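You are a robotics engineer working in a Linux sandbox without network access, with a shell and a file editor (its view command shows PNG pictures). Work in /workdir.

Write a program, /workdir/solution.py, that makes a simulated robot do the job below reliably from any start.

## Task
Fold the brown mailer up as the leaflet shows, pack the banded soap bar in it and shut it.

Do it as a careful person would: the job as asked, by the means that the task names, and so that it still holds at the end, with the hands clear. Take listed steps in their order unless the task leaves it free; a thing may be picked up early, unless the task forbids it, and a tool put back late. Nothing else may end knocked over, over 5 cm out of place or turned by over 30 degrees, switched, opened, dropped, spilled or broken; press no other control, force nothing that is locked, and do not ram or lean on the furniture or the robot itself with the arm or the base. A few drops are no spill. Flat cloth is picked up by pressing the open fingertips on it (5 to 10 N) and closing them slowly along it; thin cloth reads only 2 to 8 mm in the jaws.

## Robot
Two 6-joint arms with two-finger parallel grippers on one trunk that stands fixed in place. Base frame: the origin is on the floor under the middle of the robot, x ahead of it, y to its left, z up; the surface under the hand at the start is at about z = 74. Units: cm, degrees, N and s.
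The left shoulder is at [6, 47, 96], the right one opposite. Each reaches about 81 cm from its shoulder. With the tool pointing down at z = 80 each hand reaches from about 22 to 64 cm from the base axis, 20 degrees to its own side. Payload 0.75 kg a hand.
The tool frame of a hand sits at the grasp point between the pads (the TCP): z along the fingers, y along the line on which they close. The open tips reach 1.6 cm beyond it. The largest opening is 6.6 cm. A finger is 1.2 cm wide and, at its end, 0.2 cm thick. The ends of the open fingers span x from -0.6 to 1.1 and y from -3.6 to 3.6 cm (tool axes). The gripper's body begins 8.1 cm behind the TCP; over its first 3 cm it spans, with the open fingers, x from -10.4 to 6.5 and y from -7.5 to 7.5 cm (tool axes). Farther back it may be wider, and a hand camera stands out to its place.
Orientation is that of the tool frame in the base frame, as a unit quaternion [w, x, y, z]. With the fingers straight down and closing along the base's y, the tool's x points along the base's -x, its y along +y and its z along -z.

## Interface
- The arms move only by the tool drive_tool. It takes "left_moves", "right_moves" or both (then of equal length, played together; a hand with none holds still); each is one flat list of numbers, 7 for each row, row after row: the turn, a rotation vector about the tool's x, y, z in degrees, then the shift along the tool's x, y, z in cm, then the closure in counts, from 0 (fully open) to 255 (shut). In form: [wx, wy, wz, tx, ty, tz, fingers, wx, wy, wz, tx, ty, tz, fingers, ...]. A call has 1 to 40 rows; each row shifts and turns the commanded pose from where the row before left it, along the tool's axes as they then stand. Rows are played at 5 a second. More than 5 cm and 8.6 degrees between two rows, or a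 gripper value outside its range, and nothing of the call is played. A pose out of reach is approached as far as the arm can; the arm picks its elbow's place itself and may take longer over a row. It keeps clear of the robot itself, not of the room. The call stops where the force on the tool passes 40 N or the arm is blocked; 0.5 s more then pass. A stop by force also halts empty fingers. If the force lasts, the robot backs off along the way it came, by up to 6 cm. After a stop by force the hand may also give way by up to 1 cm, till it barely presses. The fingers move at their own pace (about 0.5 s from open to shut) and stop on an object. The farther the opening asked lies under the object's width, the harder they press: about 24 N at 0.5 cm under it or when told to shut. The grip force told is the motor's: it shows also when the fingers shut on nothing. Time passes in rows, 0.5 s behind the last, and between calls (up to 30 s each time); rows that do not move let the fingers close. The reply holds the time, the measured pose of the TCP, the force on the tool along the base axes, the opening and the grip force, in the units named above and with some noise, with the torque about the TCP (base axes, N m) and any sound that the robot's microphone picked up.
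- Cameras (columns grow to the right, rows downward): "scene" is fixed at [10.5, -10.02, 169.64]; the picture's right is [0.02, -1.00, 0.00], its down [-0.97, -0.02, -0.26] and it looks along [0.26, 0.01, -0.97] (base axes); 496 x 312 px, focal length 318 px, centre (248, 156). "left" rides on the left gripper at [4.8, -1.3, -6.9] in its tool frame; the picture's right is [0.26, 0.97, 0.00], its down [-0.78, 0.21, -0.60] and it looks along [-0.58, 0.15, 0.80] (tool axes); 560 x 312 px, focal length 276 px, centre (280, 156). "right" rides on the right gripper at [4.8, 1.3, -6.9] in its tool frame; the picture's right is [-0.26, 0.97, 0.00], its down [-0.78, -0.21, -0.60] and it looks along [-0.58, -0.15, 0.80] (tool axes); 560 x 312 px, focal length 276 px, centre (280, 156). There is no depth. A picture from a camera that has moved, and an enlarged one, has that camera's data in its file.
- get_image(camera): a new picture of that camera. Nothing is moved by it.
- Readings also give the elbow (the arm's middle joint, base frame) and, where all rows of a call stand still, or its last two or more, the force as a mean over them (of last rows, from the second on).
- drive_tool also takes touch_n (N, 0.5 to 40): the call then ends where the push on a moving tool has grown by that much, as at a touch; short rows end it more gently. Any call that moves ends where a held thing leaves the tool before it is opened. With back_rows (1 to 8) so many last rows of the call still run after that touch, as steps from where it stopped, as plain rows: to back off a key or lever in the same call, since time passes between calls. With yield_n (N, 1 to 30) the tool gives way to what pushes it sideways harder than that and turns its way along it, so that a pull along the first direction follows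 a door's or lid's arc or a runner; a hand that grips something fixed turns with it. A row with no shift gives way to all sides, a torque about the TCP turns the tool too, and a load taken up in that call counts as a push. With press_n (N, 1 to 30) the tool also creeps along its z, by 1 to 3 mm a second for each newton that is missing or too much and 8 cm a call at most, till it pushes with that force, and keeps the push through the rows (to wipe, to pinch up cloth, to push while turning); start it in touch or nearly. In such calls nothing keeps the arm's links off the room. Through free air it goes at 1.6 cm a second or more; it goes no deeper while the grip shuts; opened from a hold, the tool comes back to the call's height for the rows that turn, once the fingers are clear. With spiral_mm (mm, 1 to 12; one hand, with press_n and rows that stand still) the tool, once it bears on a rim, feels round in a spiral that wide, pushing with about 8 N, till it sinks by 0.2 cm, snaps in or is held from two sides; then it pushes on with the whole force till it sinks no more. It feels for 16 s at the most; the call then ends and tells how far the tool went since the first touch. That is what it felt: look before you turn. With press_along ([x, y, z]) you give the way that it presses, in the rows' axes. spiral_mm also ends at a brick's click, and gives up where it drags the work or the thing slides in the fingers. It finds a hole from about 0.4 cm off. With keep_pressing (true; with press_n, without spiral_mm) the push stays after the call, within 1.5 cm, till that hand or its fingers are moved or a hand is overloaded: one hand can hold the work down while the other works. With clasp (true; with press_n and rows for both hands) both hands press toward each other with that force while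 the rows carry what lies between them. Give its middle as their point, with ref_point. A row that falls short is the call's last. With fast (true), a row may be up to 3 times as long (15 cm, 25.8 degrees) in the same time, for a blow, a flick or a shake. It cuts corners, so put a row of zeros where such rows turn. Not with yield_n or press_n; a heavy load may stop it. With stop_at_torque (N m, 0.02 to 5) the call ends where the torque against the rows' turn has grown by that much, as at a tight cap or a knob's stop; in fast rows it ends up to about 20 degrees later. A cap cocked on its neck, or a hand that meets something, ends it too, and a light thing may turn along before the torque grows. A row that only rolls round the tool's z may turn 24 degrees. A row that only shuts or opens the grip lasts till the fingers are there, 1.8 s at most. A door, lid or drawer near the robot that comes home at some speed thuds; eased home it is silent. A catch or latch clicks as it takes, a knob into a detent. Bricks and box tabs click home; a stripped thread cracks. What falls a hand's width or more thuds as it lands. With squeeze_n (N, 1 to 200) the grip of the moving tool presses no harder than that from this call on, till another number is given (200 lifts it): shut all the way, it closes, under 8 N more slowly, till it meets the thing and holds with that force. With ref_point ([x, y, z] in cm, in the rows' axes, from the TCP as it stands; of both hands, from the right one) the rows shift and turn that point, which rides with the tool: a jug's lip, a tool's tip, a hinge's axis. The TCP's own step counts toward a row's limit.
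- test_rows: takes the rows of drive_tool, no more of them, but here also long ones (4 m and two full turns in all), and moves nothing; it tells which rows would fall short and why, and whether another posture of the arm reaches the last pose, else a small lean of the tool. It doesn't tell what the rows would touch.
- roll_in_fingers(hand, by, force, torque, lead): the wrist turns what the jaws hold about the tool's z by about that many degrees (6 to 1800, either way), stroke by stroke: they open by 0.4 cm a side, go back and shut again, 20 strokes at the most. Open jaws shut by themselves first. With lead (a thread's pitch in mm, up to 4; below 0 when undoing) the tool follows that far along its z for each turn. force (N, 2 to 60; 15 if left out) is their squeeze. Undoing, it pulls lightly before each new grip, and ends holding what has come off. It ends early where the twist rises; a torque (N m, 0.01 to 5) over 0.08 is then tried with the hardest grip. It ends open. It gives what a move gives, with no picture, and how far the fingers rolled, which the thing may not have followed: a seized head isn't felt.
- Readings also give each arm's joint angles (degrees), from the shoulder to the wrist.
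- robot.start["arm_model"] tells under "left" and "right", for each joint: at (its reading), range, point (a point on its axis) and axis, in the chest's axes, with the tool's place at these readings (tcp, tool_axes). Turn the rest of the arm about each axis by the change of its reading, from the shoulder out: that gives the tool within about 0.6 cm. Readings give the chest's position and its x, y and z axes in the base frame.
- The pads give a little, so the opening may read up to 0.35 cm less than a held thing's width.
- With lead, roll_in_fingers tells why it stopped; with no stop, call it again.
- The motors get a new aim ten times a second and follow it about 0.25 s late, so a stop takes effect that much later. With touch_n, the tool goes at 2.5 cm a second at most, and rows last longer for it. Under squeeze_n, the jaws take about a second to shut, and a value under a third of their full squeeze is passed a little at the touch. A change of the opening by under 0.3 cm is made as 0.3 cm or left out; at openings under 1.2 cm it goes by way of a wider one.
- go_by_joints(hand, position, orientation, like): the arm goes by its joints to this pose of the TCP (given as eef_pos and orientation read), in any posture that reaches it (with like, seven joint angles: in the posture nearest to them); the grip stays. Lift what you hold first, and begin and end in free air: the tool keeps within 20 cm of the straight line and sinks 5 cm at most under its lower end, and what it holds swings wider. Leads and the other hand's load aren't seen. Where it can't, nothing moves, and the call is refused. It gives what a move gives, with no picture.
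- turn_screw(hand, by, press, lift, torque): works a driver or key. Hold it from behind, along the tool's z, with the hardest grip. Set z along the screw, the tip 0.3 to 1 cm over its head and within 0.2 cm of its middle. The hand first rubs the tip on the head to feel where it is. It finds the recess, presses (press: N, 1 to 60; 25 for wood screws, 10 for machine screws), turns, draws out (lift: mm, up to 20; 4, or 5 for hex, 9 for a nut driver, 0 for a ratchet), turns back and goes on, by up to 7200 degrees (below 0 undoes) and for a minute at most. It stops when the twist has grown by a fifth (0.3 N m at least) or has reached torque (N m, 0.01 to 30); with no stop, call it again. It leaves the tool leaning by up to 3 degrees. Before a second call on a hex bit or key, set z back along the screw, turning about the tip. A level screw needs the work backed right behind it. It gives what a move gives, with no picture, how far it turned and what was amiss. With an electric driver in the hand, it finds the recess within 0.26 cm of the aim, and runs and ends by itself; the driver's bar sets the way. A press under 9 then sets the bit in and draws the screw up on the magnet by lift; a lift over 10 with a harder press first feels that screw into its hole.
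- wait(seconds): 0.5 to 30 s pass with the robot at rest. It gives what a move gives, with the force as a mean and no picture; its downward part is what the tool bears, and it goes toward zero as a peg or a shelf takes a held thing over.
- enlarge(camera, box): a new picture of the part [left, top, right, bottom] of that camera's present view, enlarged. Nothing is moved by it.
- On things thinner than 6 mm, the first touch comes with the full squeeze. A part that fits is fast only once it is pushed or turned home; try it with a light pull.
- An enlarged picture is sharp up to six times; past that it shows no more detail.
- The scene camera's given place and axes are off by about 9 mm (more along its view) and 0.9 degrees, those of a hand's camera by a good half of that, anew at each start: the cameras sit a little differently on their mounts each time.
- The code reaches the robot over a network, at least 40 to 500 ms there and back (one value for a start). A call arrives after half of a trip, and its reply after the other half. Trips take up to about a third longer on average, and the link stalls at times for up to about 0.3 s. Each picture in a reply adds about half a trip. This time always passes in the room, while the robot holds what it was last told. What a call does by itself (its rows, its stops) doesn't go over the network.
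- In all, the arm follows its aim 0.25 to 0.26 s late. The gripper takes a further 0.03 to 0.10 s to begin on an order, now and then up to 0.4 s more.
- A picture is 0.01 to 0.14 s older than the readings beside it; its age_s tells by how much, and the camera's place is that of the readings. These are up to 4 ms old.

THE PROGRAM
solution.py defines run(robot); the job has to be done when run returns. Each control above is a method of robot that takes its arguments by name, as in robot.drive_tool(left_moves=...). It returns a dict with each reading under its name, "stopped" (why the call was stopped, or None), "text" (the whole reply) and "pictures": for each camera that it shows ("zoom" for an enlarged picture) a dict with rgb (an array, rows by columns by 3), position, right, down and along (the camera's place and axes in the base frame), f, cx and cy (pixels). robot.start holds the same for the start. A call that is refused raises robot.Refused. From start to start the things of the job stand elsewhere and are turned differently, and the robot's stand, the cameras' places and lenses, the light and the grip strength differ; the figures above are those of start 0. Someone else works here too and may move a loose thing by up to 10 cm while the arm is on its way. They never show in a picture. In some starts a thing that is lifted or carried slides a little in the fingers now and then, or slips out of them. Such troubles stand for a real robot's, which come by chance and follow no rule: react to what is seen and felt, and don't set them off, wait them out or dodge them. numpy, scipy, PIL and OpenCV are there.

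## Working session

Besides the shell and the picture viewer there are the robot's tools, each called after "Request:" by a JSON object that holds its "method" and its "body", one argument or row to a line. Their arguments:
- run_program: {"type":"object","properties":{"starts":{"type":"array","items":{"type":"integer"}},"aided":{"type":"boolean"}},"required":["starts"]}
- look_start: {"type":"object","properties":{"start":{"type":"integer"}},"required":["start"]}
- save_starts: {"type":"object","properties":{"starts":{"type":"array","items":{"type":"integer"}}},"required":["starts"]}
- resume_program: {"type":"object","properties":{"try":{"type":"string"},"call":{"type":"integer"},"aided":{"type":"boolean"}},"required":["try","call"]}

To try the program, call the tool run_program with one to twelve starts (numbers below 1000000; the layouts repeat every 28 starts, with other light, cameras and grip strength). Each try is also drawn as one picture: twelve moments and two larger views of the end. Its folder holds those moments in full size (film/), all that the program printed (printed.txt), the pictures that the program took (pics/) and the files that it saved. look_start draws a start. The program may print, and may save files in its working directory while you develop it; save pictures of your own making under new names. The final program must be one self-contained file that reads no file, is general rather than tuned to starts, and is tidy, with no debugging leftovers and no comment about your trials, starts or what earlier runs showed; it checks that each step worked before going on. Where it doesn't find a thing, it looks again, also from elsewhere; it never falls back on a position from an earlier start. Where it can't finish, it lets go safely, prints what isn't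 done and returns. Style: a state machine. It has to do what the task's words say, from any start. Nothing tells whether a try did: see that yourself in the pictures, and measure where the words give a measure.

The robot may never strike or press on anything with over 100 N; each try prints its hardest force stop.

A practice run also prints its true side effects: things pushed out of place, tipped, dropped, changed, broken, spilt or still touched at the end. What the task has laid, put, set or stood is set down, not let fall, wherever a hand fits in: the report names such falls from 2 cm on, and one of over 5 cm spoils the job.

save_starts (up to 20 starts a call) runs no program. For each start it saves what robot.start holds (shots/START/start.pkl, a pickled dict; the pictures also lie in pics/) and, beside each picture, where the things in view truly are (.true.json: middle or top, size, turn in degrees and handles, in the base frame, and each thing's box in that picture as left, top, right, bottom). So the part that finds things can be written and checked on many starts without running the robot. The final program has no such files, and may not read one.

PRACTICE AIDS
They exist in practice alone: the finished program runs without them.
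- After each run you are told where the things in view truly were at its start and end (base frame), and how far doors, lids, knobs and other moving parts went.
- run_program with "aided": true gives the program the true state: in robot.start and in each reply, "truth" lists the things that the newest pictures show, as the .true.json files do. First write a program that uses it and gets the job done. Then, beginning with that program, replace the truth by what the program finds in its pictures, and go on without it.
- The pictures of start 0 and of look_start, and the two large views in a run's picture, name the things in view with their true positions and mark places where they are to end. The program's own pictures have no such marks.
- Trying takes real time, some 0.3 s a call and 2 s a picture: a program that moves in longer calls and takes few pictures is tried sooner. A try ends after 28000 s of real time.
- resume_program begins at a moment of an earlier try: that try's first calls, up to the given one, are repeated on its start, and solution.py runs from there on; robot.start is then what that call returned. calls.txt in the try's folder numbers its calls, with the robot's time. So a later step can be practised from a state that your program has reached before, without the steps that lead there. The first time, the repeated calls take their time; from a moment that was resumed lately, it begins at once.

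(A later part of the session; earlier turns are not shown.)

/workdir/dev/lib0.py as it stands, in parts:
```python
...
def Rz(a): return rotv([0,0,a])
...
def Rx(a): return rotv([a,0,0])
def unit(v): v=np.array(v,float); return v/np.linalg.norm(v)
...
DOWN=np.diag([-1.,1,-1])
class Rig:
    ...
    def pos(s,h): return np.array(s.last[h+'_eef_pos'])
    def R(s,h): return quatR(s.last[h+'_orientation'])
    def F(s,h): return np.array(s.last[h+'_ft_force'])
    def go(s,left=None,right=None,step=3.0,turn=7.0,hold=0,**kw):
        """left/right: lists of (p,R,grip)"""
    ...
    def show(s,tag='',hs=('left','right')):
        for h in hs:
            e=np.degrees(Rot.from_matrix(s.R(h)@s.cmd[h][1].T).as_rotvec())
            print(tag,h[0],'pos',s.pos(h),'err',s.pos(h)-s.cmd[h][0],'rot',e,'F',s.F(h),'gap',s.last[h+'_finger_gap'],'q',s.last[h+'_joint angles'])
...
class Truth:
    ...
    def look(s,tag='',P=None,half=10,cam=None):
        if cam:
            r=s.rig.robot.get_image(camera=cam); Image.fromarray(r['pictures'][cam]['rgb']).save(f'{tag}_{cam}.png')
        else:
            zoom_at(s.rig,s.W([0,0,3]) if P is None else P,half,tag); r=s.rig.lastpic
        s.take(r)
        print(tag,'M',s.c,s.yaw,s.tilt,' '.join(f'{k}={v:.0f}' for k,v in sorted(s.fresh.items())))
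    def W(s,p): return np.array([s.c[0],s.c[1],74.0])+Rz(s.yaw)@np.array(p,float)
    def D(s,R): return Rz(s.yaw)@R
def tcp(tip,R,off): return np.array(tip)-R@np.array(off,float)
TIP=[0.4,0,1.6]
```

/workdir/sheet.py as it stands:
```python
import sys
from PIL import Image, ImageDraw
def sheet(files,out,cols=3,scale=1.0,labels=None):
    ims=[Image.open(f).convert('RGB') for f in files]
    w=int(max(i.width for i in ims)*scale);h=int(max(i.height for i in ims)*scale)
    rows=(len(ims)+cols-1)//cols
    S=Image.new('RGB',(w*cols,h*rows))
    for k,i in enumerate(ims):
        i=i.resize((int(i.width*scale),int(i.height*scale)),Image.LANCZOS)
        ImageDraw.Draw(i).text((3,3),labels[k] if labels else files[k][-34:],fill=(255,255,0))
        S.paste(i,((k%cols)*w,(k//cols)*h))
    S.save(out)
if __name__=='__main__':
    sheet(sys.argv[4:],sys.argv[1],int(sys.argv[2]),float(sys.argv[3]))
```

```bash
cd /workdir/runs/006_start5; cut -c1-130 printed.txt | head -62; python3 ../../sheet.py /tmp/s.png 3 1.1 a.png a_left.png b5_left.png b7_left.png b9_left.png c.png
```

```text
[[-1.   -0.08 -0.04]
 [-0.09  0.86  0.5 ]
 [ 0.    0.5  -0.87]] [[-1.   -0.05  0.07]
 [-0.09  0.57 -0.82]
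 [ 0.   -0.82 -0.57]]
above l pos [31.   18.47 84.13] err [ 0.19 -0.11  0.39] rot [-0.46 -0.61 -0.17] F [ 1.7 -1.7  4.4] gap 6.61 q [27.3, 17.0, 0.0, 13
above r pos [33.48 -8.9  78.83] err [0.26 0.05 0.44] rot [ 0.19 -0.74  0.02] F [1.7 1.4 5.3] gap 0.0 q [44.9, 30.3, 0.0, 109.1, 50
dn r pos [33.51 -8.91 78.47] err [0.29 0.04 0.48] rot [ 0.19 -0.71 -0.09] F [1.7 0.3 4.5] gap 0.0 q [44.9, 30.8, 0.0, 109.1, 51.0,
   tip [33.06 -8.14 77.08]
dn r pos [33.4  -8.88 78.  ] err [0.18 0.07 0.41] rot [-0.04 -0.47 -0.14] F [-0.6 -1.7  4.5] gap 0.0 q [45.0, 31.5, 0.0, 109.1, 51
   tip [32.95 -8.12 76.61]
dn r pos [33.32 -8.94 77.46] err [0.1  0.01 0.27] rot [-0.16 -0.43  0.11] F [-2.1 -1.9  5.5] gap 0.0 q [45.1, 32.2, 0.0, 109.1, 52
   tip [32.86 -8.18 76.07]
dn r pos [33.31 -8.96 77.03] err [ 0.09 -0.01  0.24] rot [-0.16 -0.43  0.11] F [-2.9 -3.4  5. ] gap 0.0 q [45.1, 32.8, 0.0, 109.1,
   tip [32.85 -8.2  75.64]
dn r pos [33.26 -8.98 76.64] err [ 0.04 -0.03  0.25] rot [-0.3  -0.32  0.14] F [-4.5 -4.   5.4] gap 0.0 q [45.1, 33.4, 0.0, 109.1,
   tip [32.8  -8.23 75.25]
dn r pos [33.21 -9.   76.22] err [-0.01 -0.05  0.23] rot [-0.16 -0.35  0.25] F [-4.  -3.1  5.2] gap 0.0 q [45.1, 34.0, 0.0, 109.1,
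   tip [32.75 -8.24 74.83]
dn r pos [33.22 -9.07 75.75] err [ 0.   -0.12  0.16] rot [-0.3  -0.27  0.39] F [-5.6 -5.5  6.2] gap 0.0 q [45.0, 34.7, 0.0, 109.0,
   tip [32.75 -8.32 74.36]
dn r pos [33.31 -8.97 75.71] err [ 0.09 -0.02  0.52] rot [ 0.06 -0.31  0.14] F [-5.5 -7.2 10.5] gap 0.0 q [45.0, 34.9, 0.0, 108.9,
   tip [32.85 -8.21 74.32]
dn r pos [33.45 -8.75 75.69] err [0.23 0.2  0.9 ] rot [ 0.32 -0.41  0.11] F [-6.9 -8.1 15. ] gap 0.0 q [45.0, 35.1, 0.0, 108.5, 57
   tip [32.99 -7.98 74.31]
dn l pos [31.06 18.55 83.59] err [ 0.25 -0.03  0.35] rot [-0.47 -0.5   0.29] F [ 0.4 -0.1  5.5] gap 6.61 q [27.3, 18.1, 0.0, 139.6
   tip [30.63 19.15 79.84]
dn l pos [30.98 18.56 83.06] err [ 0.17 -0.02  0.32] rot [-0.37 -0.39  0.24] F [-1.1  1.9  5.4] gap 6.61 q [27.3, 19.2, 0.0, 139.6
   tip [30.55 19.16 79.31]
dn l pos [30.84 18.57 82.58] err [ 0.03 -0.01  0.34] rot [-0.33 -0.09  0.08] F [-3.5  1.2  5.3] gap 6.61 q [27.4, 20.2, 0.0, 139.6
   tip [30.39 19.18 78.83]
dn l pos [30.83 18.59 82.03] err [0.02 0.01 0.29] rot [-0.33 -0.19  0.13] F [-3.3  2.7  6.2] gap 6.61 q [27.3, 21.4, 0.0, 139.6, 1
   tip [30.38 19.2  78.28]
dn l pos [30.78 18.62 81.52] err [-0.03  0.04  0.28] rot [-0.23 -0.08  0.33] F [-5.   2.8  6.1] gap 6.61 q [27.4, 22.5, 0.0, 139.6
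   tip [30.32 19.23 77.77]
dn l pos [30.78 18.6  81.06] err [-0.03  0.02  0.32] rot [-0.23 -0.03  0.18] F [-4.4  3.   5.6] gap 6.61 q [27.4, 23.5, 0.0, 139.4
   tip [30.32 19.21 77.31]
dn l pos [30.82 18.57 80.6 ] err [ 0.01 -0.01  0.36] rot [-0.23  0.02  0.28] F [-4.7  3.4  6.1] gap 6.61 q [27.5, 24.5, 0.0, 139.2
   tip [30.36 19.18 76.85]
dn l pos [30.74 18.57 80.07] err [-0.07 -0.01  0.33] rot [-0.23 -0.03  0.18] F [-5.   3.9  6.1] gap 6.61 q [27.5, 25.7, 0.0, 139.1
   tip [30.28 19.18 76.32]
dn l pos [30.81 18.5  79.58] err [ 0.   -0.08  0.34] rot [-0.23  0.02  0.28] F [-5.7  1.5  6.8] gap 6.61 q [27.5, 26.9, 0.0, 138.8
   tip [30.35 19.11 75.83]
dn l pos [30.71 18.52 79.05] err [-0.1  -0.06  0.31] rot [-0.23 -0.03  0.18] F [-4.5  3.1  6.3] gap 6.61 q [27.6, 28.1, 0.0, 138.7
   tip [30.25 19.13 75.3 ]
dn l pos [30.8  18.45 78.52] err [-0.01 -0.13  0.28] rot [-0.23  0.02  0.03] F [-4.6  2.9  7. ] gap 6.61 q [27.6, 29.3, 0.0, 138.2
   tip [30.34 19.07 74.77]
dn l pos [30.82 18.48 78.17] err [ 0.01 -0.1   0.43] rot [-0.23 -0.08  0.33] F [-2.8  3.7  7. ] gap 6.61 q [27.6, 30.1, 0.0, 138.1
   tip [30.36 19.09 74.42]
dn l pos [30.88 18.37 77.99] err [ 0.07 -0.21  0.75] rot [-0.74 -0.15  0.23] F [-7.7  5.3 16.1] gap 6.47 q [27.6, 30.9, 0.0, 137.8
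   tip [30.43 18.95 74.24]
a M [32.7 -3.8 74.1] 5.0 0 Lbe=0 Lfe=0 Liw=-0 Low=-0 Lwt=0 Rbe=0 Rfe=0 Riw=-0 Rlidwing=0 Row=0 Rwt=-0 bw=0 fw=0
a M [32.7 -3.8 74.1] 5.0 0 Lbe=0 Lfe=0 Liw=-0 Low=-0 Lwt=0 Rbe=0 Rfe=0 Riw=-0 Rlidwing=0 Row=0 Rwt=-0 bw=0 fw=0
in l pos [31.13 17.95 77.96] err [ 0.28 -0.13  0.72] rot [-0.88 -0.47  0.14] F [-5.3  5.8 10.9] gap 6.55 q [28.1, 31.3, 0.0, 137.1
   tip [30.7  18.52 74.2 ]
b0 M [32.7 -3.8 74.1] 5.0 0 Lbe=0 Lfe=0 Liw=-0 Low=-0 Lwt=0 Rbe=0 Rfe=0 Riw=-0 Rlidwing=0 Row=0 Rwt=-0 bw=0 fw=0
in l pos [31.25 17.87 77.93] err [0.35 0.29 0.69] rot [-0.91  0.21  0.95] F [-10.6  13.6  16.4] gap 6.5 q [28.3, 31.3, 0.0, 136.9,
   tip [30.77 18.43 74.18]
b1 M [32.7 -3.8 74.1] 5.0 0 Lbe=0 Lfe=0 Liw=-0 Low=0 Lwt=0 Rbe=0 Rfe=0 Riw=-0 Rlidwing=0 Row=0 Rwt=-0 bw=0 fw=0
in l pos [31.47 17.64 77.91] err [0.53 0.55 0.67] rot [-0.81  0.28  1.56] F [-9.7 15.6 17.2] gap 6.5 q [28.6, 31.5, 0.0, 136.5, 11
   tip [30.98 18.2  74.16]
b2 M [32.7 -3.8 74.1] 5.0 0 Lbe=0 Lfe=0 Liw=-0 Low=0 Lwt=0 Rbe=0 Rfe=0 Riw=-0 Rlidwing=0 Row=0 Rwt=-0 bw=0 fw=0
```

View /tmp/s.png

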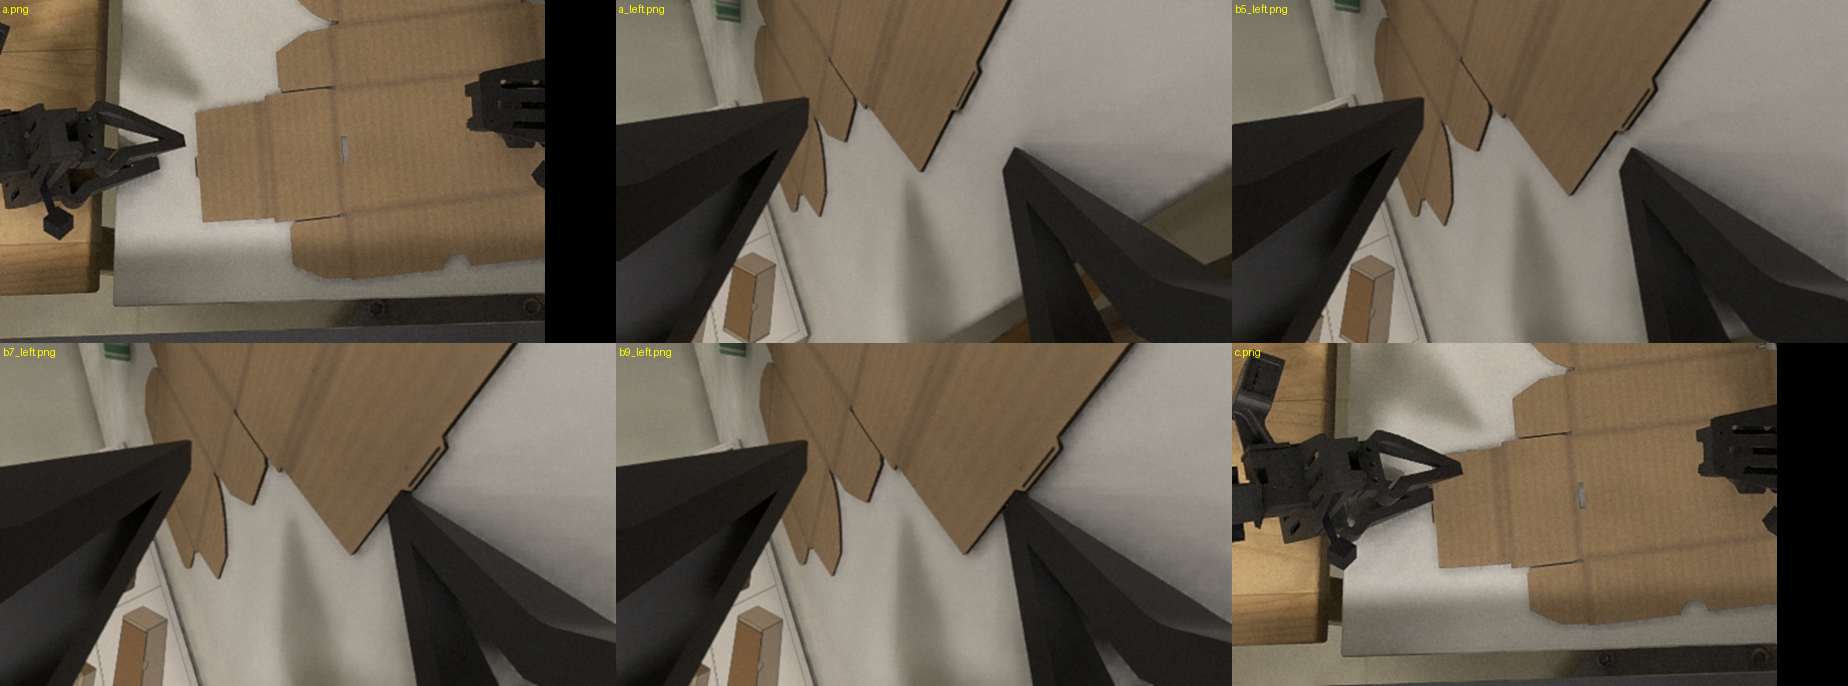

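```bash
cd /workdir; tail -4 runs/006_start5/calls.txt; cat > dev/e3.py <<'E'
def run(robot):
    robot.start.update({k:v for k,v in robot.wait(seconds=0.5).items() if k!='pictures'})
    g=Rig(robot); T=Truth(g); T.look('s',cam='left'); LO=[0.4,3.45,1.6]
    g.cmd['right'][2]=255
    d=Rz(T.yaw)@[0,-1,0]
    for k in range(6):
        g.go(left=[(g.cmd['left'][0]+[0,0,0.3],None,None)]); print('   tip',g.pos('left')+g.R('left')@LO,g.F('left'))
        T.look(f'b{k}',cam='left')
    for k in range(6,18):
        g.go(left=[(g.cmd['left'][0]+d*0.5+[0,0,0.5],None,None)]); print('   tip',g.pos('left')+g.R('left')@LO,g.F('left'))
        T.look(f'b{k}',cam='left')
    T.look('c',T.W([0,14,0]),14)
E
cat dev/lib0.py dev/e3.py > solution.py
```

```text
43 39.0 s get_image
44 40.2 s drive_tool
45 40.4 s get_image
46 40.9 s enlarge
```

Request:
{"method": "resume_program", "body": {
  "try": "runs/006_start5",
  "call": 46,
  "aided": true
}}

```text
start 5: the program ran to its end; ended at 69 s after 40 calls; force stops 0; side effects: order box is still touched; picture: runs/007_start5/film.png
truly, at the start (base frame, cm): brown mailer middle [32.4, -4.2, 74.1], turned -85.0 degrees; banded soap bar middle [46.8, -27.5, 75.5], turned 14.0 degrees; brown mailer inside top [32.8, -4.1, 74.3], turned -85.0 degrees; brown mailer left outer wall middle [31.4, 7.4, 74.1], turned to -0.0 degrees (shut 90.0, open 0.0); brown mailer left wall top middle [31.1, 10.5, 74.1], turned to -0.0 degrees (shut 90.0, open 0.0); brown mailer left back ear middle [39.2, 7.2, 74.1], turned to 0.0 degrees (shut 90.0, open 0.0); brown mailer left inner wall middle [30.8, 13.5, 74.1], turned to -0.0 degrees (shut 90.0, open 0.0); brown mailer left front ear middle [23.7, 5.9, 74.1],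 turned to -0.0 degrees (shut 90.0, open 0.0); guest soap middle [44.8, -37.0, 76.7], turned -93.0 degrees; brown mailer back wall middle [40.3, -3.5, 74.1], turned to -0.0 degrees (shut 90.0, open 0.0); guest soap middle [38.8, -37.0, 76.7], turned -88.0 degrees; brown mailer left lid wing middle [47.2, 6.8, 74.1], turned to 0.0 degrees (shut 90.0, open 0.0); brown mailer front wall middle [24.5, -4.8, 74.1], turned to 0.0 degrees (shut 90.0, open 0.0); guest soap middle [32.8, -37.0, 76.7], turned -92.0 degrees; brown mailer lid middle [48.0, -2.8, 74.1], turned to -0.0 degrees (shut 90.0, open 0.0); brown mailer right inner wall middle [33.9, -21.8, 74.1], turned to -0.0 degrees (shut 90.0, open 0.0)
truly, at the end (base frame, cm): brown mailer middle [33.0, -4.5, 74.1], turned -84.0 degrees; banded soap bar middle [46.8, -27.5, 75.5], turned 14.0 degrees; brown mailer inside top [33.4, -4.5, 74.3], turned -84.0 degrees; brown mailer right outer wall middle [34.2, -16.1, 74.2], turned to 0.0 degrees (shut 90.0, open 0.0); brown mailer back wall middle [40.9, -3.7, 74.1], turned to 0.0 degrees (shut 90.0, open 0.0); brown mailer right back ear middle [41.8, -14.4, 74.2], turned to 0.0 degrees (shut 90.0, open 0.0); brown mailer front wall middle [25.2, -5.3, 74.2], turned to 0.0 degrees (shut 90.0, open 0.0); brown mailer right front ear middle [26.4, -16.0, 74.2], turned to 0.0 degrees (shut 90.0, open 0.0); brown mailer left outer wall middle [31.9, 7.0, 74.1], turned to -0.0 degrees (shut 90.0, open 0.0); brown mailer left wall top middle [31.6, 10.1, 74.2], turned to 0.5 degrees (shut 90.0, open 0.0); brown mailer left inner wall middle [31.3, 13.1, 74.2], turned to 0.6 degrees (shut 90.0, open 0.0); brown mailer left back ear middle [39.7, 6.9, 74.2], turned to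 0.0 degrees (shut 90.0, open 0.0); brown mailer right inner wall middle [34.8, -22.1, 74.2], turned to -0.0 degrees (shut 90.0, open 0.0); brown mailer left front ear middle [24.3, 5.4, 74.2], turned to 0.0 degrees (shut 90.0, open 0.0); brown mailer lid middle [48.6, -3.0, 74.1], turned to -0.0 degrees (shut 90.0, open 0.0); brown mailer right lid wing middle [49.6, -12.6, 74.2], turned to 0.0 degrees (shut 90.0, open 0.0)
truly, parts that move: brown mailer left outer wall turns from 90 (shut) to 0 (open) degrees: -0 at the start, -0 to 1.7 on the way, -0 at the end; brown mailer left wall top turns from 90 (shut) to 0 (open) degrees: -0 at the start, -0 to 3 on the way, 0.5 at the end; brown mailer left back ear turns from 90 (shut) to 0 (open) degrees: 0 at the start, 0 to 0 on the way, 0 at the end; brown mailer left inner wall turns from 90 (shut) to 0 (open) degrees: -0 at the start, -0 to 2.8 on the way, 0.6 at the end; brown mailer left front ear turns from 90 (shut) to 0 (open) degrees: -0 at the start, -0 to -0 on the way, 0 at the end; brown mailer back wall turns from 90 (shut) to 0 (open) degrees: -0 at the start, -0 to -0 on the way, 0 at the end; brown mailer left lid wing turns from 90 (shut) to 0 (open) degrees: 0 at the start, 0 to 0 on the way, 0 at the end; brown mailer front wall turns from 90 (shut) to 0 (open) degrees: 0 at the start, 0 to 0 on the way, 0 at the end
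 74.1] 5.0 0 Lbe=0 Lfe=0 Liw=0 Low=0 Lwt=0 Rbe=0 Rfe=0 Riw=-0 Row=0 Rwt=-0 bw=0 fw=0 lid=0
   tip [31.73 15.14 74.24] [  6.5   4.9 -13. ]
b3 M [33.  -4.5 74.1] 6.0 0 Lbe=0 Lfe=0 Liw=0 Low=1 Lwt=0 Rbe=0 Rfe=0 Riw=-0 Row=0 Rwt=-0 bw=0 fw=0 lid=0
   tip [31.71 15.12 74.51] [  6.3   3.7 -12. ]
b4 M [33.  -4.5 74.1] 6.0 0 Lbe=0 Lfe=0 Liw=1 Low=2 Lwt=1 Rbe=0 Rfe=0 Riw=-0 Row=0 Rwt=-0 bw=0 fw=0 lid=0
   tip [31.71 15.1  74.83] [  6.9   4.8 -12.8]
b5 M [33.  -4.5 74.1] 6.0 0 Lbe=0 Lfe=0 Liw=3 Low=2 Lwt=3 Rbe=0 Rfe=0 Riw=-0 Row=0 Rwt=-0 bw=-0 fw=0 lid=0
   tip [30.86 14.3  75.33] [ 0.3 -0.6 -9.3]
b6 M [33.  -4.5 74.1] 6.0 0 Lbe=0 Lfe=0 Liw=1 Low=-0 Lwt=0 Rbe=0 Rfe=0 Riw=-0 Row=0 Rwt=-0 bw=0 fw=0 lid=0
   tip [30.48 13.34 75.87] [-0.8  1.  -9.5]
b7 M [33.  -4.5 74.1] 6.0 0 Lbe=0 Lfe=0 Liw=1 Low=-0 Lwt=0 Rbe=0 Rfe=0 Riw=-0 Row=0 Rwt=-0 bw=0 fw=0 lid=0
   tip [30.5  12.78 76.23] [-0.3  1.3 -9.4]
b8 M [33.  -4.5 74.1] 6.0 0 Lbe=0 Lfe=0 Liw=1 Low=-0 Lwt=0 Rbe=0 Rfe=0 Riw=-0 Row=0 Rwt=-0 bw=0 fw=0 lid=0
   tip [30.5  12.25 76.72] [-0.6  1.4 -9. ]
b9 M [33.  -4.5 74.1] 6.0 0 Lbe=0 Lfe=0 Liw=1 Low=-0 Lwt=0 Rbe=0 Rfe=0 Riw=-0 Row=0 Rwt=-0 bw=0 fw=0 lid=-0
   tip [30.55 11.8  77.23] [  0.5   1.8 -10.6]
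b10 M [33.  -4.5 74.1] 6.0 0 Lbe=0 Lfe=0 Liw=1 Low=-0 Lwt=0 Rbe=0 Rfe=0 Riw=-0 Row=0 Rwt=-0 bw=0 fw=0 lid=-0
   tip [30.62 11.36 77.8 ] [ 0.1  2.6 -9.2]
b11 M [33.  -4.5 74.1] 6.0 0 Lbe=0 Lfe=0 Liw=1 Low=-0 Lwt=0 Rbe=0 Rfe=0 Riw=-0 Row=0 Rwt=-0 bw=0 fw=0 lid=-0
   tip [30.59 10.91 78.21] [ -0.2   1.  -10.3]
b12 M [33.  -4.5 74.1] 6.0 0 Lbe=0 Lfe=0 Liw=1 Low=-0 Lwt=0 Rbe=0 Rfe=0 Riw=-0 Row=0 Rwt=-0 bw=0 fw=0 lid=-0
   tip [30.71 10.43 78.72] [-0.2  1.3 -9. ]
b13 M [33.  -4.5 74.1] 6.0 0 Lbe=0 Lfe=0 Liw=1 Low=-0 Lwt=0 Rbe=0 Rfe=0 Riw=-0 Row=0 Rwt=-0 bw=0 fw=0 lid=-0
   tip [30.69  9.87 79.14] [ 0.2  0.8 -8.8]
b14 M [33.  -4.5 74.1] 6.0 0 Lbe=0 Lfe=0 Liw=1 Low=-0 Lwt=0 Rbe=0 Rfe=0 Riw=-0 Row=0 Rwt=-0 bw=0 fw=0 lid=-0
   tip [30.69  9.37 79.71] [ 0.2 -0.1 -9.4]
b15 M [33.  -4.5 74.1] 6.0 0 Lbe=0 Lfe=0 Liw=1 Low=-0 Lwt=0 Rbe=0 Rfe=0 Riw=-0 Row=0 Rwt=-0 bw=0 fw=0 lid=-0
   tip [30.8   8.82 80.21] [ 2.   0.5 -9.3]
b16 M [33.  -4.5 74.1] 6.0 0 Lbe=0 Lfe=0 Liw=1 Low=-0 Lwt=0 Rbe=0 Rfe=0 Riw=-0 Row=0 Rwt=-0 bw=0 fw=0 lid=-0
   tip [30.85  8.41 80.65] [  0.9   1.8 -10.2]
b17 M [33.  -4.5 74.1] 6.0 0 Lbe=0 Lfe=0 Liw=1 Low=-0 Lwt=0 Rbe=0 Rfe=0 Riw=-0 Row=0 Rwt=-0 bw=0 fw=0 lid=-0
c M [33.  -4.5 74.1] 6.0 0 Lbe=0 Lfe=0 Liw=1 Low=-0 Lwt=0 Rbe=0 Rfe=0 Riw=-0 Rlidwing=0 Row=0 bw=0 fw=0 lid=-0
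```

```bash
cd /workdir/runs/007_start5; head -8 printed.txt; python3 - <<'E'
from PIL import Image
ims=[Image.open(f'b{k}_left.png').crop((280,60,460,200)).resize((540,420),Image.LANCZOS) for k in (1,2,3,4,5,6)]
S=Image.new('RGB',(1620,840))
for i,m in enumerate(ims): S.paste(m,(i%3*540,i//3*420))
S=S.point(lambda v:int(255*(v/255)**0.7))
S.save('/tmp/s.png')
E
```

```text
s M [33.  -4.5 74.1] 5.0 0 Lbe=0 Lfe=0 Liw=0 Low=0 Lwt=0 Rbe=0 Rfe=0 Riw=-0 Row=0 Rwt=-0 bw=0 fw=0 lid=-0
   tip [31.98 15.18 74.09] [-3.8 12.6  6. ]
b0 M [33.  -4.5 74.1] 5.0 0 Lbe=0 Lfe=0 Liw=0 Low=0 Lwt=0 Rbe=0 Rfe=0 Riw=-0 Row=0 Rwt=-0 bw=0 fw=0 lid=-0
   tip [31.98 15.17 74.1 ] [ 0.8  9.1 -3.7]
b1 M [33.  -4.5 74.1] 5.0 0 Lbe=0 Lfe=0 Liw=0 Low=0 Lwt=0 Rbe=0 Rfe=0 Riw=-0 Row=0 Rwt=-0 bw=0 fw=0 lid=-0
   tip [31.91 15.14 74.12] [  5.5   5.1 -10.8]
b2 M [33.  -4.5 74.1] 5.0 0 Lbe=0 Lfe=0 Liw=0 Low=0 Lwt=0 Rbe=0 Rfe=0 Riw=-0 Row=0 Rwt=-0 bw=0 fw=0 lid=0
   tip [31.73 15.14 74.24] [  6.5   4.9 -13. ]
```

View /tmp/s.png

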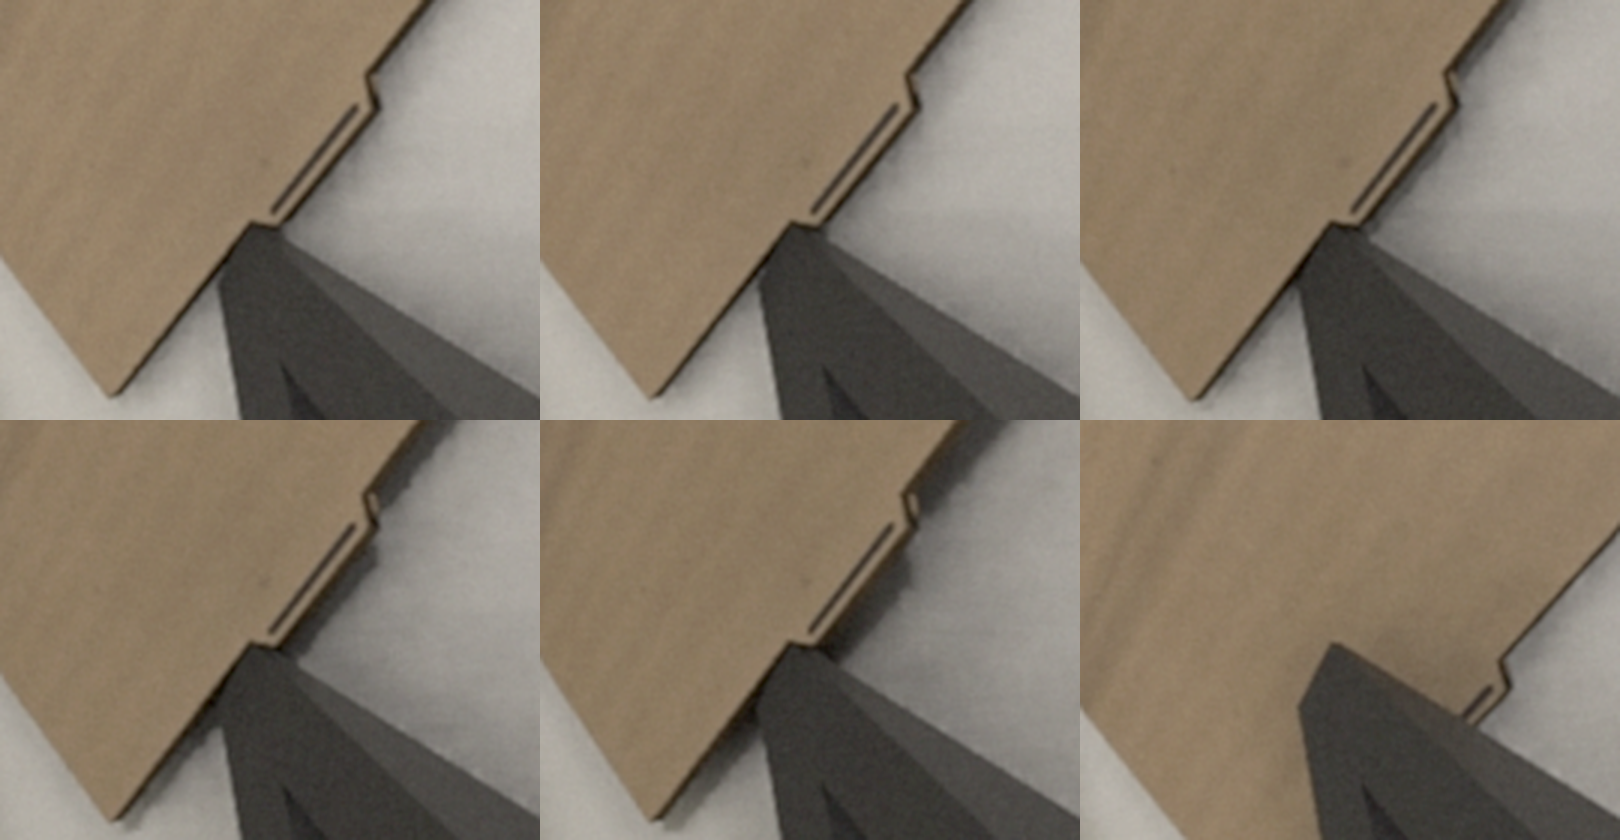

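```bash
cd /workdir; cat >> dev/lib0.py <<'E'
def descend(g,h,d=(0,0,-1),step=0.2,n=20,extra=0.0,verbose=False):
    d=unit(d); lag=[]
    for k in range(n):
        p0=g.pos(h); g.go(**{h:[(g.cmd[h][0]+d*step,None,None)]})
        lag.append((g.cmd[h][0]-g.pos(h))@d)
        if verbose: print('  dsc',round(lag[-1],2),g.pos(h),g.F(h))
        if k>=2 and lag[-1]-min(lag)>0.22: break
    if extra: g.go(**{h:[(g.cmd[h][0]+d*extra,None,None)]})
    return k
def resume(robot,grips=(0,0)):
    r=robot.wait(seconds=0.5); robot.start.update({k:v for k,v in r.items() if k!='pictures'})
    g=Rig(robot); g.cmd['left'][2],g.cmd['right'][2]=grips
    return g
def dumpcmd(g): print('CMD',{h:[list(map(float,np.round(c[0],3))),list(map(float,np.round(Rot.from_matrix(c[1]).as_rotvec(),5))),float(c[2])] for h,c in g.cmd.items()})
def setcmd(g,d):
    for h,c in d.items(): g.cmd[h]=[np.array(c[0]),Rot.from_rotvec(c[1]).as_matrix(),c[2]]
E
cat > dev/e2.py <<'E'
def run(robot):
    g=Rig(robot); T=Truth(g)
    Rr=T.D(Rx(30)@DOWN)
    pit=68
    Rl=T.D(Rx(-(90-pit))@DOWN); LO=[0.4,3.3,1.6]
    g.go(right=[(tcp(T.W([0,-4,10]),Rr,TIP),Rr,255),(tcp(T.W([0,-4,1.2]),Rr,TIP),Rr,255)],left=[(g.cmd['left'][0]+[0,15,0],DOWN,0),(tcp(T.W([2.5,21.5,1.2]),Rl,LO),Rl,0)])
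    descend(g,'right',extra=0.6,verbose=True); descend(g,'left',verbose=True)
    T.look('a',cam='left')
    d=Rz(T.yaw)@[0,-1,0]
    for k in range(8):
        g.go(left=[(g.cmd['left'][0]+d*0.3,None,None)]); print('   tip',g.pos('left')+g.R('left')@LO,g.F('left'),g.pos('left')-g.cmd['left'][0])
        T.look(f'b{k}',cam='left')
    dumpcmd(g)
    p0=g.cmd['left'][0]
    L=5.4
    for a in (10,20,30,45,60,75,90):
        g.go(left=[(p0+d*L*(1-np.cos(np.radians(a)))+[0,0,0.4+L*np.sin(np.radians(a))],None,None)],step=0.5);  print('   tip',g.pos('left')+g.R('left')@LO,g.F('left'),g.pos('left')-g.cmd['left'][0])
        T.look(f'c{a}',cam='left')
    T.look('d',T.W([0,14,0]),14)
    dumpcmd(g)
E
cat dev/lib0.py dev/e2.py > solution.py
```

```text
(no output)
```

Request:
{"method": "run_program", "body": {
  "starts": [5],
  "aided": true
}}

```text
start 5: the program ran to its end; ended at 46 s after 51 calls; force stops 0; side effects: order box is still touched; picture: runs/008_start5/film.png
truly, at the start (base frame, cm): brown mailer middle [32.4, -4.2, 74.1], turned -85.0 degrees; banded soap bar middle [46.8, -27.5, 75.5], turned 14.0 degrees; brown mailer inside top [32.8, -4.1, 74.3], turned -85.0 degrees; brown mailer left outer wall middle [31.4, 7.4, 74.1], turned to -0.0 degrees (shut 90.0, open 0.0); brown mailer left wall top middle [31.1, 10.5, 74.1], turned to -0.0 degrees (shut 90.0, open 0.0); brown mailer left back ear middle [39.2, 7.2, 74.1], turned to 0.0 degrees (shut 90.0, open 0.0); brown mailer left inner wall middle [30.8, 13.5, 74.1], turned to -0.0 degrees (shut 90.0, open 0.0); brown mailer left front ear middle [23.7, 5.9, 74.1], turned to -0.0 degrees (shut 90.0, open 0.0); guest soap middle [44.8, -37.0, 76.7], turned -93.0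 degrees; brown mailer back wall middle [40.3, -3.5, 74.1], turned to -0.0 degrees (shut 90.0, open 0.0); guest soap middle [38.8, -37.0, 76.7], turned -88.0 degrees; brown mailer left lid wing middle [47.2, 6.8, 74.1], turned to 0.0 degrees (shut 90.0, open 0.0); brown mailer front wall middle [24.5, -4.8, 74.1], turned to 0.0 degrees (shut 90.0, open 0.0); guest soap middle [32.8, -37.0, 76.7], turned -92.0 degrees; brown mailer lid middle [48.0, -2.8, 74.1], turned to -0.0 degrees (shut 90.0, open 0.0); brown mailer right inner wall middle [33.9, -21.8, 74.1], turned to -0.0 degrees (shut 90.0, open 0.0)
truly, at the end (base frame, cm): brown mailer middle [33.1, -4.5, 74.1], turned -87.0 degrees; banded soap bar middle [46.8, -27.5, 75.5], turned 14.0 degrees; brown mailer inside top [33.5, -4.5, 74.3], turned -87.0 degrees; brown mailer right outer wall middle [33.8, -16.1, 74.2], turned to 0.1 degrees (shut 90.0, open 0.0); brown mailer back wall middle [41.0, -4.0, 74.2], turned to 0.0 degrees (shut 90.0, open 0.0); brown mailer left outer wall middle [32.5, 7.1, 74.2], turned to 0.4 degrees (shut 90.0, open 0.0); brown mailer left wall top middle [32.3, 10.2, 74.2], turned to -0.1 degrees (shut 90.0, open 0.0); brown mailer right back ear middle [41.5, -14.7, 74.2], turned to 0.0 degrees (shut 90.0, open 0.0); brown mailer front wall middle [25.3, -4.9, 74.2], turned to 0.0 degrees (shut 90.0, open 0.0); brown mailer left back ear middle [40.2, 6.7, 74.2], turned to 0.0 degrees (shut 90.0, open 0.0); brown mailer right front ear middle [26.0, -15.7, 74.2], turned to 0.0 degrees (shut 90.0, open 0.0); brown mailer left inner wall middle [32.1, 13.2, 74.2], turned to -0.3 degrees (shut 90.0, open 0.0); brown mailer right inner wall middle [34.2, -22.1, 74.2], turned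 to -0.0 degrees (shut 90.0, open 0.0); brown mailer left front ear middle [24.8, 5.8, 74.2], turned to 0.0 degrees (shut 90.0, open 0.0); brown mailer lid middle [48.8, -3.6, 74.2], turned to -0.0 degrees (shut 90.0, open 0.0); brown mailer right lid wing middle [49.4, -13.2, 74.2], turned to 0.0 degrees (shut 90.0, open 0.0)
truly, parts that move: brown mailer left outer wall turns from 90 (shut) to 0 (open) degrees: -0 at the start, -0 to 1.5 on the way, 0.4 at the end; brown mailer left wall top turns from 90 (shut) to 0 (open) degrees: -0 at the start, -0.1 to 7.2 on the way, -0.1 at the end; brown mailer left back ear turns from 90 (shut) to 0 (open) degrees: 0 at the start, 0 to 0 on the way, 0 at the end; brown mailer left inner wall turns from 90 (shut) to 0 (open) degrees: -0 at the start, -0.3 to 7.6 on the way, -0.3 at the end; brown mailer left front ear turns from 90 (shut) to 0 (open) degrees: -0 at the start, -0 to -0 on the way, 0 at the end; brown mailer back wall turns from 90 (shut) to 0 (open) degrees: -0 at the start, -0 to -0 on the way, 0 at the end; brown mailer left lid wing turns from 90 (shut) to 0 (open) degrees: 0 at the start, 0 to 0 on the way, 0 at the end; brown mailer front wall turns from 90 (shut) to 0 (open) degrees: 0 at the start, 0 to 0 on the way, 0 at the end
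.76] [-11.7  15.9  14.9] [0.46 0.58 0.57]
b3 M [32.7 -3.8 74.1] 5.0 0 Lbe=0 Lfe=0 Liw=0 Llidwing=0 Low=0 Lwt=-0 Rbe=0 Rfe=0 Riw=-0 Row=0 Rwt=-0 bw=0 fw=0
   tip [33.68 16.71 73.79] [-12.2  18.4  15.5] [0.58 0.78 0.59]
b4 M [32.8 -3.9 74.1] 4.0 0 Lbe=0 Lfe=0 Liw=-0 Llidwing=0 Low=-0 Lwt=-0 Rbe=0 Rfe=0 Riw=-0 Row=0 Rwt=-0 bw=0 fw=0
   tip [33.89 16.57 73.76] [-12.6  19.1  16. ] [0.76 0.94 0.56]
b5 M [32.9 -4.1 74.1] 4.0 0 Lbe=0 Lfe=0 Liw=0 Llidwing=0 Low=-0 Lwt=-0 Rbe=0 Rfe=0 Riw=-0 Row=0 Rwt=-0 bw=0 fw=0
   tip [34.12 16.41 73.76] [-11.7  18.8  16.2] [0.97 1.07 0.56]
b6 M [33.  -4.2 74.1] 4.0 0 Lbe=0 Lfe=0 Liw=-0 Llidwing=0 Low=-0 Lwt=-0 Rbe=0 Rfe=0 Riw=-0 Row=0 Rwt=-0 bw=0 fw=0
   tip [34.21 16.33 73.77] [-11.9  20.6  17.4] [1.05 1.3  0.57]
b7 M [33.  -4.4 74.1] 4.0 0 Lbe=0 Lfe=0 Liw=0 Llidwing=0 Low=-0 Lwt=0 Rbe=0 Rfe=0 Riw=-0 Row=0 Rwt=-0 bw=0 fw=0
CMD {'left': [[33.839, 12.629, 75.92], [-0.13381, 3.06472, -0.59572], 0.0], 'right': [[33.217, -8.947, 74.586], [0.13142, -3.01006, -0.80654], 255.0]}
   tip [33.93 16.32 73.76] [ 0.5  6.6 -8.4] [ 0.75  1.31 -0.83]
c10 M [33.  -4.4 74.1] 4.0 0 Lbe=0 Lfe=0 Liw=-0 Llidwing=0 Low=0 Lwt=-0 Rbe=0 Rfe=0 Riw=-0 Row=0 Rwt=-0 bw=0 fw=0
   tip [33.88 16.33 74.31] [  1.3   7.6 -10.3] [ 0.69  1.56 -1.21]
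c20 M [33.  -4.4 74.1] 4.0 0 Lbe=0 Lfe=0 Liw=1 Llidwing=0 Low=2 Lwt=2 Rbe=0 Rfe=0 Riw=-0 Row=0 Rwt=-0 bw=-0 fw=0
   tip [33.92 16.22 75.1 ] [ 0.2 10.4 -9.1] [ 0.73  1.82 -1.29]
c30 M [33.  -4.4 74.1] 4.0 0 Lbe=0 Lfe=0 Liw=8 Llidwing=0 Low=-0 Lwt=7 Rbe=0 Rfe=0 Riw=-0 Row=0 Rwt=-0 bw=-0 fw=0
   tip [32.84 13.65 76.56] [-1.3 -1.  -8.6] [-0.49  0.14 -0.91]
c45 M [33.1 -4.5 74.1] 3.0 0 Lbe=0 Lfe=0 Liw=-0 Low=0 Lwt=-0 Rbe=0 Rfe=0 Riw=-0 Row=0 Rwt=-0 bw=0 fw=0 lid=-0
   tip [33.2  12.77 77.5 ] [ 0.5 -1.  -8.9] [-0.2   0.38 -0.83]
c60 M [33.1 -4.5 74.1] 3.0 0 Lbe=0 Lfe=0 Liw=-0 Low=0 Lwt=-0 Rbe=0 Rfe=0 Riw=-0 Row=0 Rwt=-0 bw=0 fw=0 lid=-0
   tip [33.43 11.28 78.56] [-3.   4.3 -2.3] [-0.12  0.21 -0.28]
c75 M [33.1 -4.5 74.1] 3.0 0 Lbe=0 Lfe=0 Liw=-0 Low=0 Lwt=-0 Rbe=0 Rfe=0 Riw=-0 Row=0 Rwt=-0 bw=0 fw=0 lid=-0
   tip [33.83  9.77 79.37] [-8.2  8.5  2. ] [0.13 0.11 0.38]
c90 M [33.1 -4.5 74.1] 3.0 0 Lbe=0 Lfe=0 Liw=-0 Low=0 Lwt=-0 Rbe=0 Rfe=0 Riw=-0 Row=0 Rwt=-0 bw=0 fw=0 lid=-0
d M [33.1 -4.5 74.1] 3.0 0 Lbe=0 Lfe=0 Liw=-0 Low=0 Lwt=-0 Rbe=0 Rfe=0 Riw=-0 Row=0 Rwt=-0 bw=0 fw=0 lid=-0
CMD {'left': [[34.309, 7.25, 81.72], [-0.13381, 3.06472, -0.59572], 0.0], 'right': [[33.217, -8.947, 74.586], [0.13142, -3.01006, -0.80654], 255.0]}
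```

```bash
cd /workdir; head -24 runs/008_start5/printed.txt | cut -c1-140; cat > dev/e2.py <<'E'
def run(robot):
    g=Rig(robot); T=Truth(g)
    Rr=T.D(Rx(30)@DOWN)
    pit=75
    Rl=T.D(Rx(-(90-pit))@DOWN); LO=[0.4,3.3,1.6]
    g.go(right=[(tcp(T.W([0,-4,10]),Rr,TIP),Rr,255),(tcp(T.W([0,-4,1.2]),Rr,TIP),Rr,255)],left=[(g.cmd['left'][0]+[0,15,0],DOWN,0),(tcp(T.W([2.2,21.3,1.2]),Rl,LO),Rl,0)])
    descend(g,'right',extra=0.6); descend(g,'left',verbose=True,step=0.15)
    g.go(left=[(g.cmd['left'][0]+[0,0,0.5],None,None)]); g.show('up',['left'])
    T.look('a',cam='left')
    dumpcmd(g)
    d=Rz(T.yaw)@[0,-1,0]
    g.go(left=[(None,None,255)],squeeze_n=4); g.show('sq',['left']); print(g.last['left_gripper_force'])
    T.look('b',cam='left')
    for k in range(12):
        g.go(left=[(g.cmd['left'][0]+[0,0,0.5]+d*(0.1 if k<5 else 0.4),None,None)]);  print('   tip',g.pos('left')+g.R('left')@LO,g.F('left'),g.pos('left')-g.cmd['left'][0],g.last['left_finger_gap'],g.last['left_gripper_force'])
        T.look(f'c{k}',cam='left')
        if k>3 and T.ang['Liw']<1: break
    T.look('d',T.W([0,14,0]),14)
    dumpcmd(g)
E
cat dev/lib0.py dev/e2.py > solution.py
```

```text
  dsc 0.28 [33.45 -9.   76.67] [-0.9 -2.3  4.7]
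  dsc 0.35 [33.41 -8.96 76.54] [-1.7 -2.8  4.7]
  dsc 0.27 [33.31 -8.98 76.26] [-3.6 -5.   4.7]
  dsc 0.28 [33.28 -9.01 76.07] [-4.9 -5.5  6.3]
  dsc 0.27 [33.29 -9.02 75.86] [-4.8 -4.6  5.7]
  dsc 0.34 [33.24 -8.98 75.73] [-5.  -4.4  7.4]
  dsc 0.53 [33.31 -8.92 75.72] [-6.4 -7.5  9.9]
  dsc 0.32 [33.83 15.04 78.04] [-2.4  3.9  6.1]
  dsc 0.38 [33.86 14.96 77.9 ] [-0.9  2.1  4.7]
  dsc 0.42 [33.77 14.94 77.74] [-1.5  2.4  5.6]
  dsc 0.42 [33.76 14.93 77.54] [-2.2  2.6  4.6]
  dsc 0.4 [33.79 14.92 77.32] [-1.4  2.3  5. ]
  dsc 0.5 [33.81 14.89 77.22] [-0.5  1.3  4.9]
  dsc 0.49 [33.81 14.87 77.01] [-0.5  1.7  4.4]
  dsc 0.49 [33.72 14.87 76.81] [-2.3  3.1  4.6]
  dsc 0.45 [33.7  14.88 76.57] [-1.6  3.6  5.4]
  dsc 0.62 [33.73 14.87 76.54] [-4.6  6.8 14.7]
a M [32.6 -3.8 74.1] 5.0 0 Lbe=0 Lfe=0 Liw=0 Llidwing=0 Low=0 Lwt=0 Rbe=0 Rfe=0 Riw=-0 Row=0 Rwt=-0 bw=0 fw=0
   tip [33.11 17.28 73.78] [-10.7  11.8  13.5] [0.11 0.17 0.59]
b0 M [32.7 -3.8 74.1] 5.0 0 Lbe=0 Lfe=0 Liw=0 Llidwing=0 Low=-0 Lwt=0 Rbe=0 Rfe=0 Riw=-0 Row=0 Rwt=-0 bw=0 fw=0
   tip [33.19 17.22 73.79] [-14.5  16.9  18.6] [0.2  0.41 0.6 ]
b1 M [32.7 -3.8 74.1] 5.0 0 Lbe=0 Lfe=0 Liw=0 Llidwing=0 Low=-0 Lwt=0 Rbe=0 Rfe=0 Riw=-0 Row=0 Rwt=-0 bw=0 fw=0
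   tip [33.33 17.   73.78] [-12.2  15.1  15.6] [0.32 0.49 0.58]
b2 M [32.7 -3.8 74.1] 5.0 0 Lbe=0 Lfe=0 Liw=0 Llidwing=0 Low=-0 Lwt=0 Rbe=0 Rfe=0 Riw=-0 Row=0 Rwt=-0 bw=0 fw=0
```

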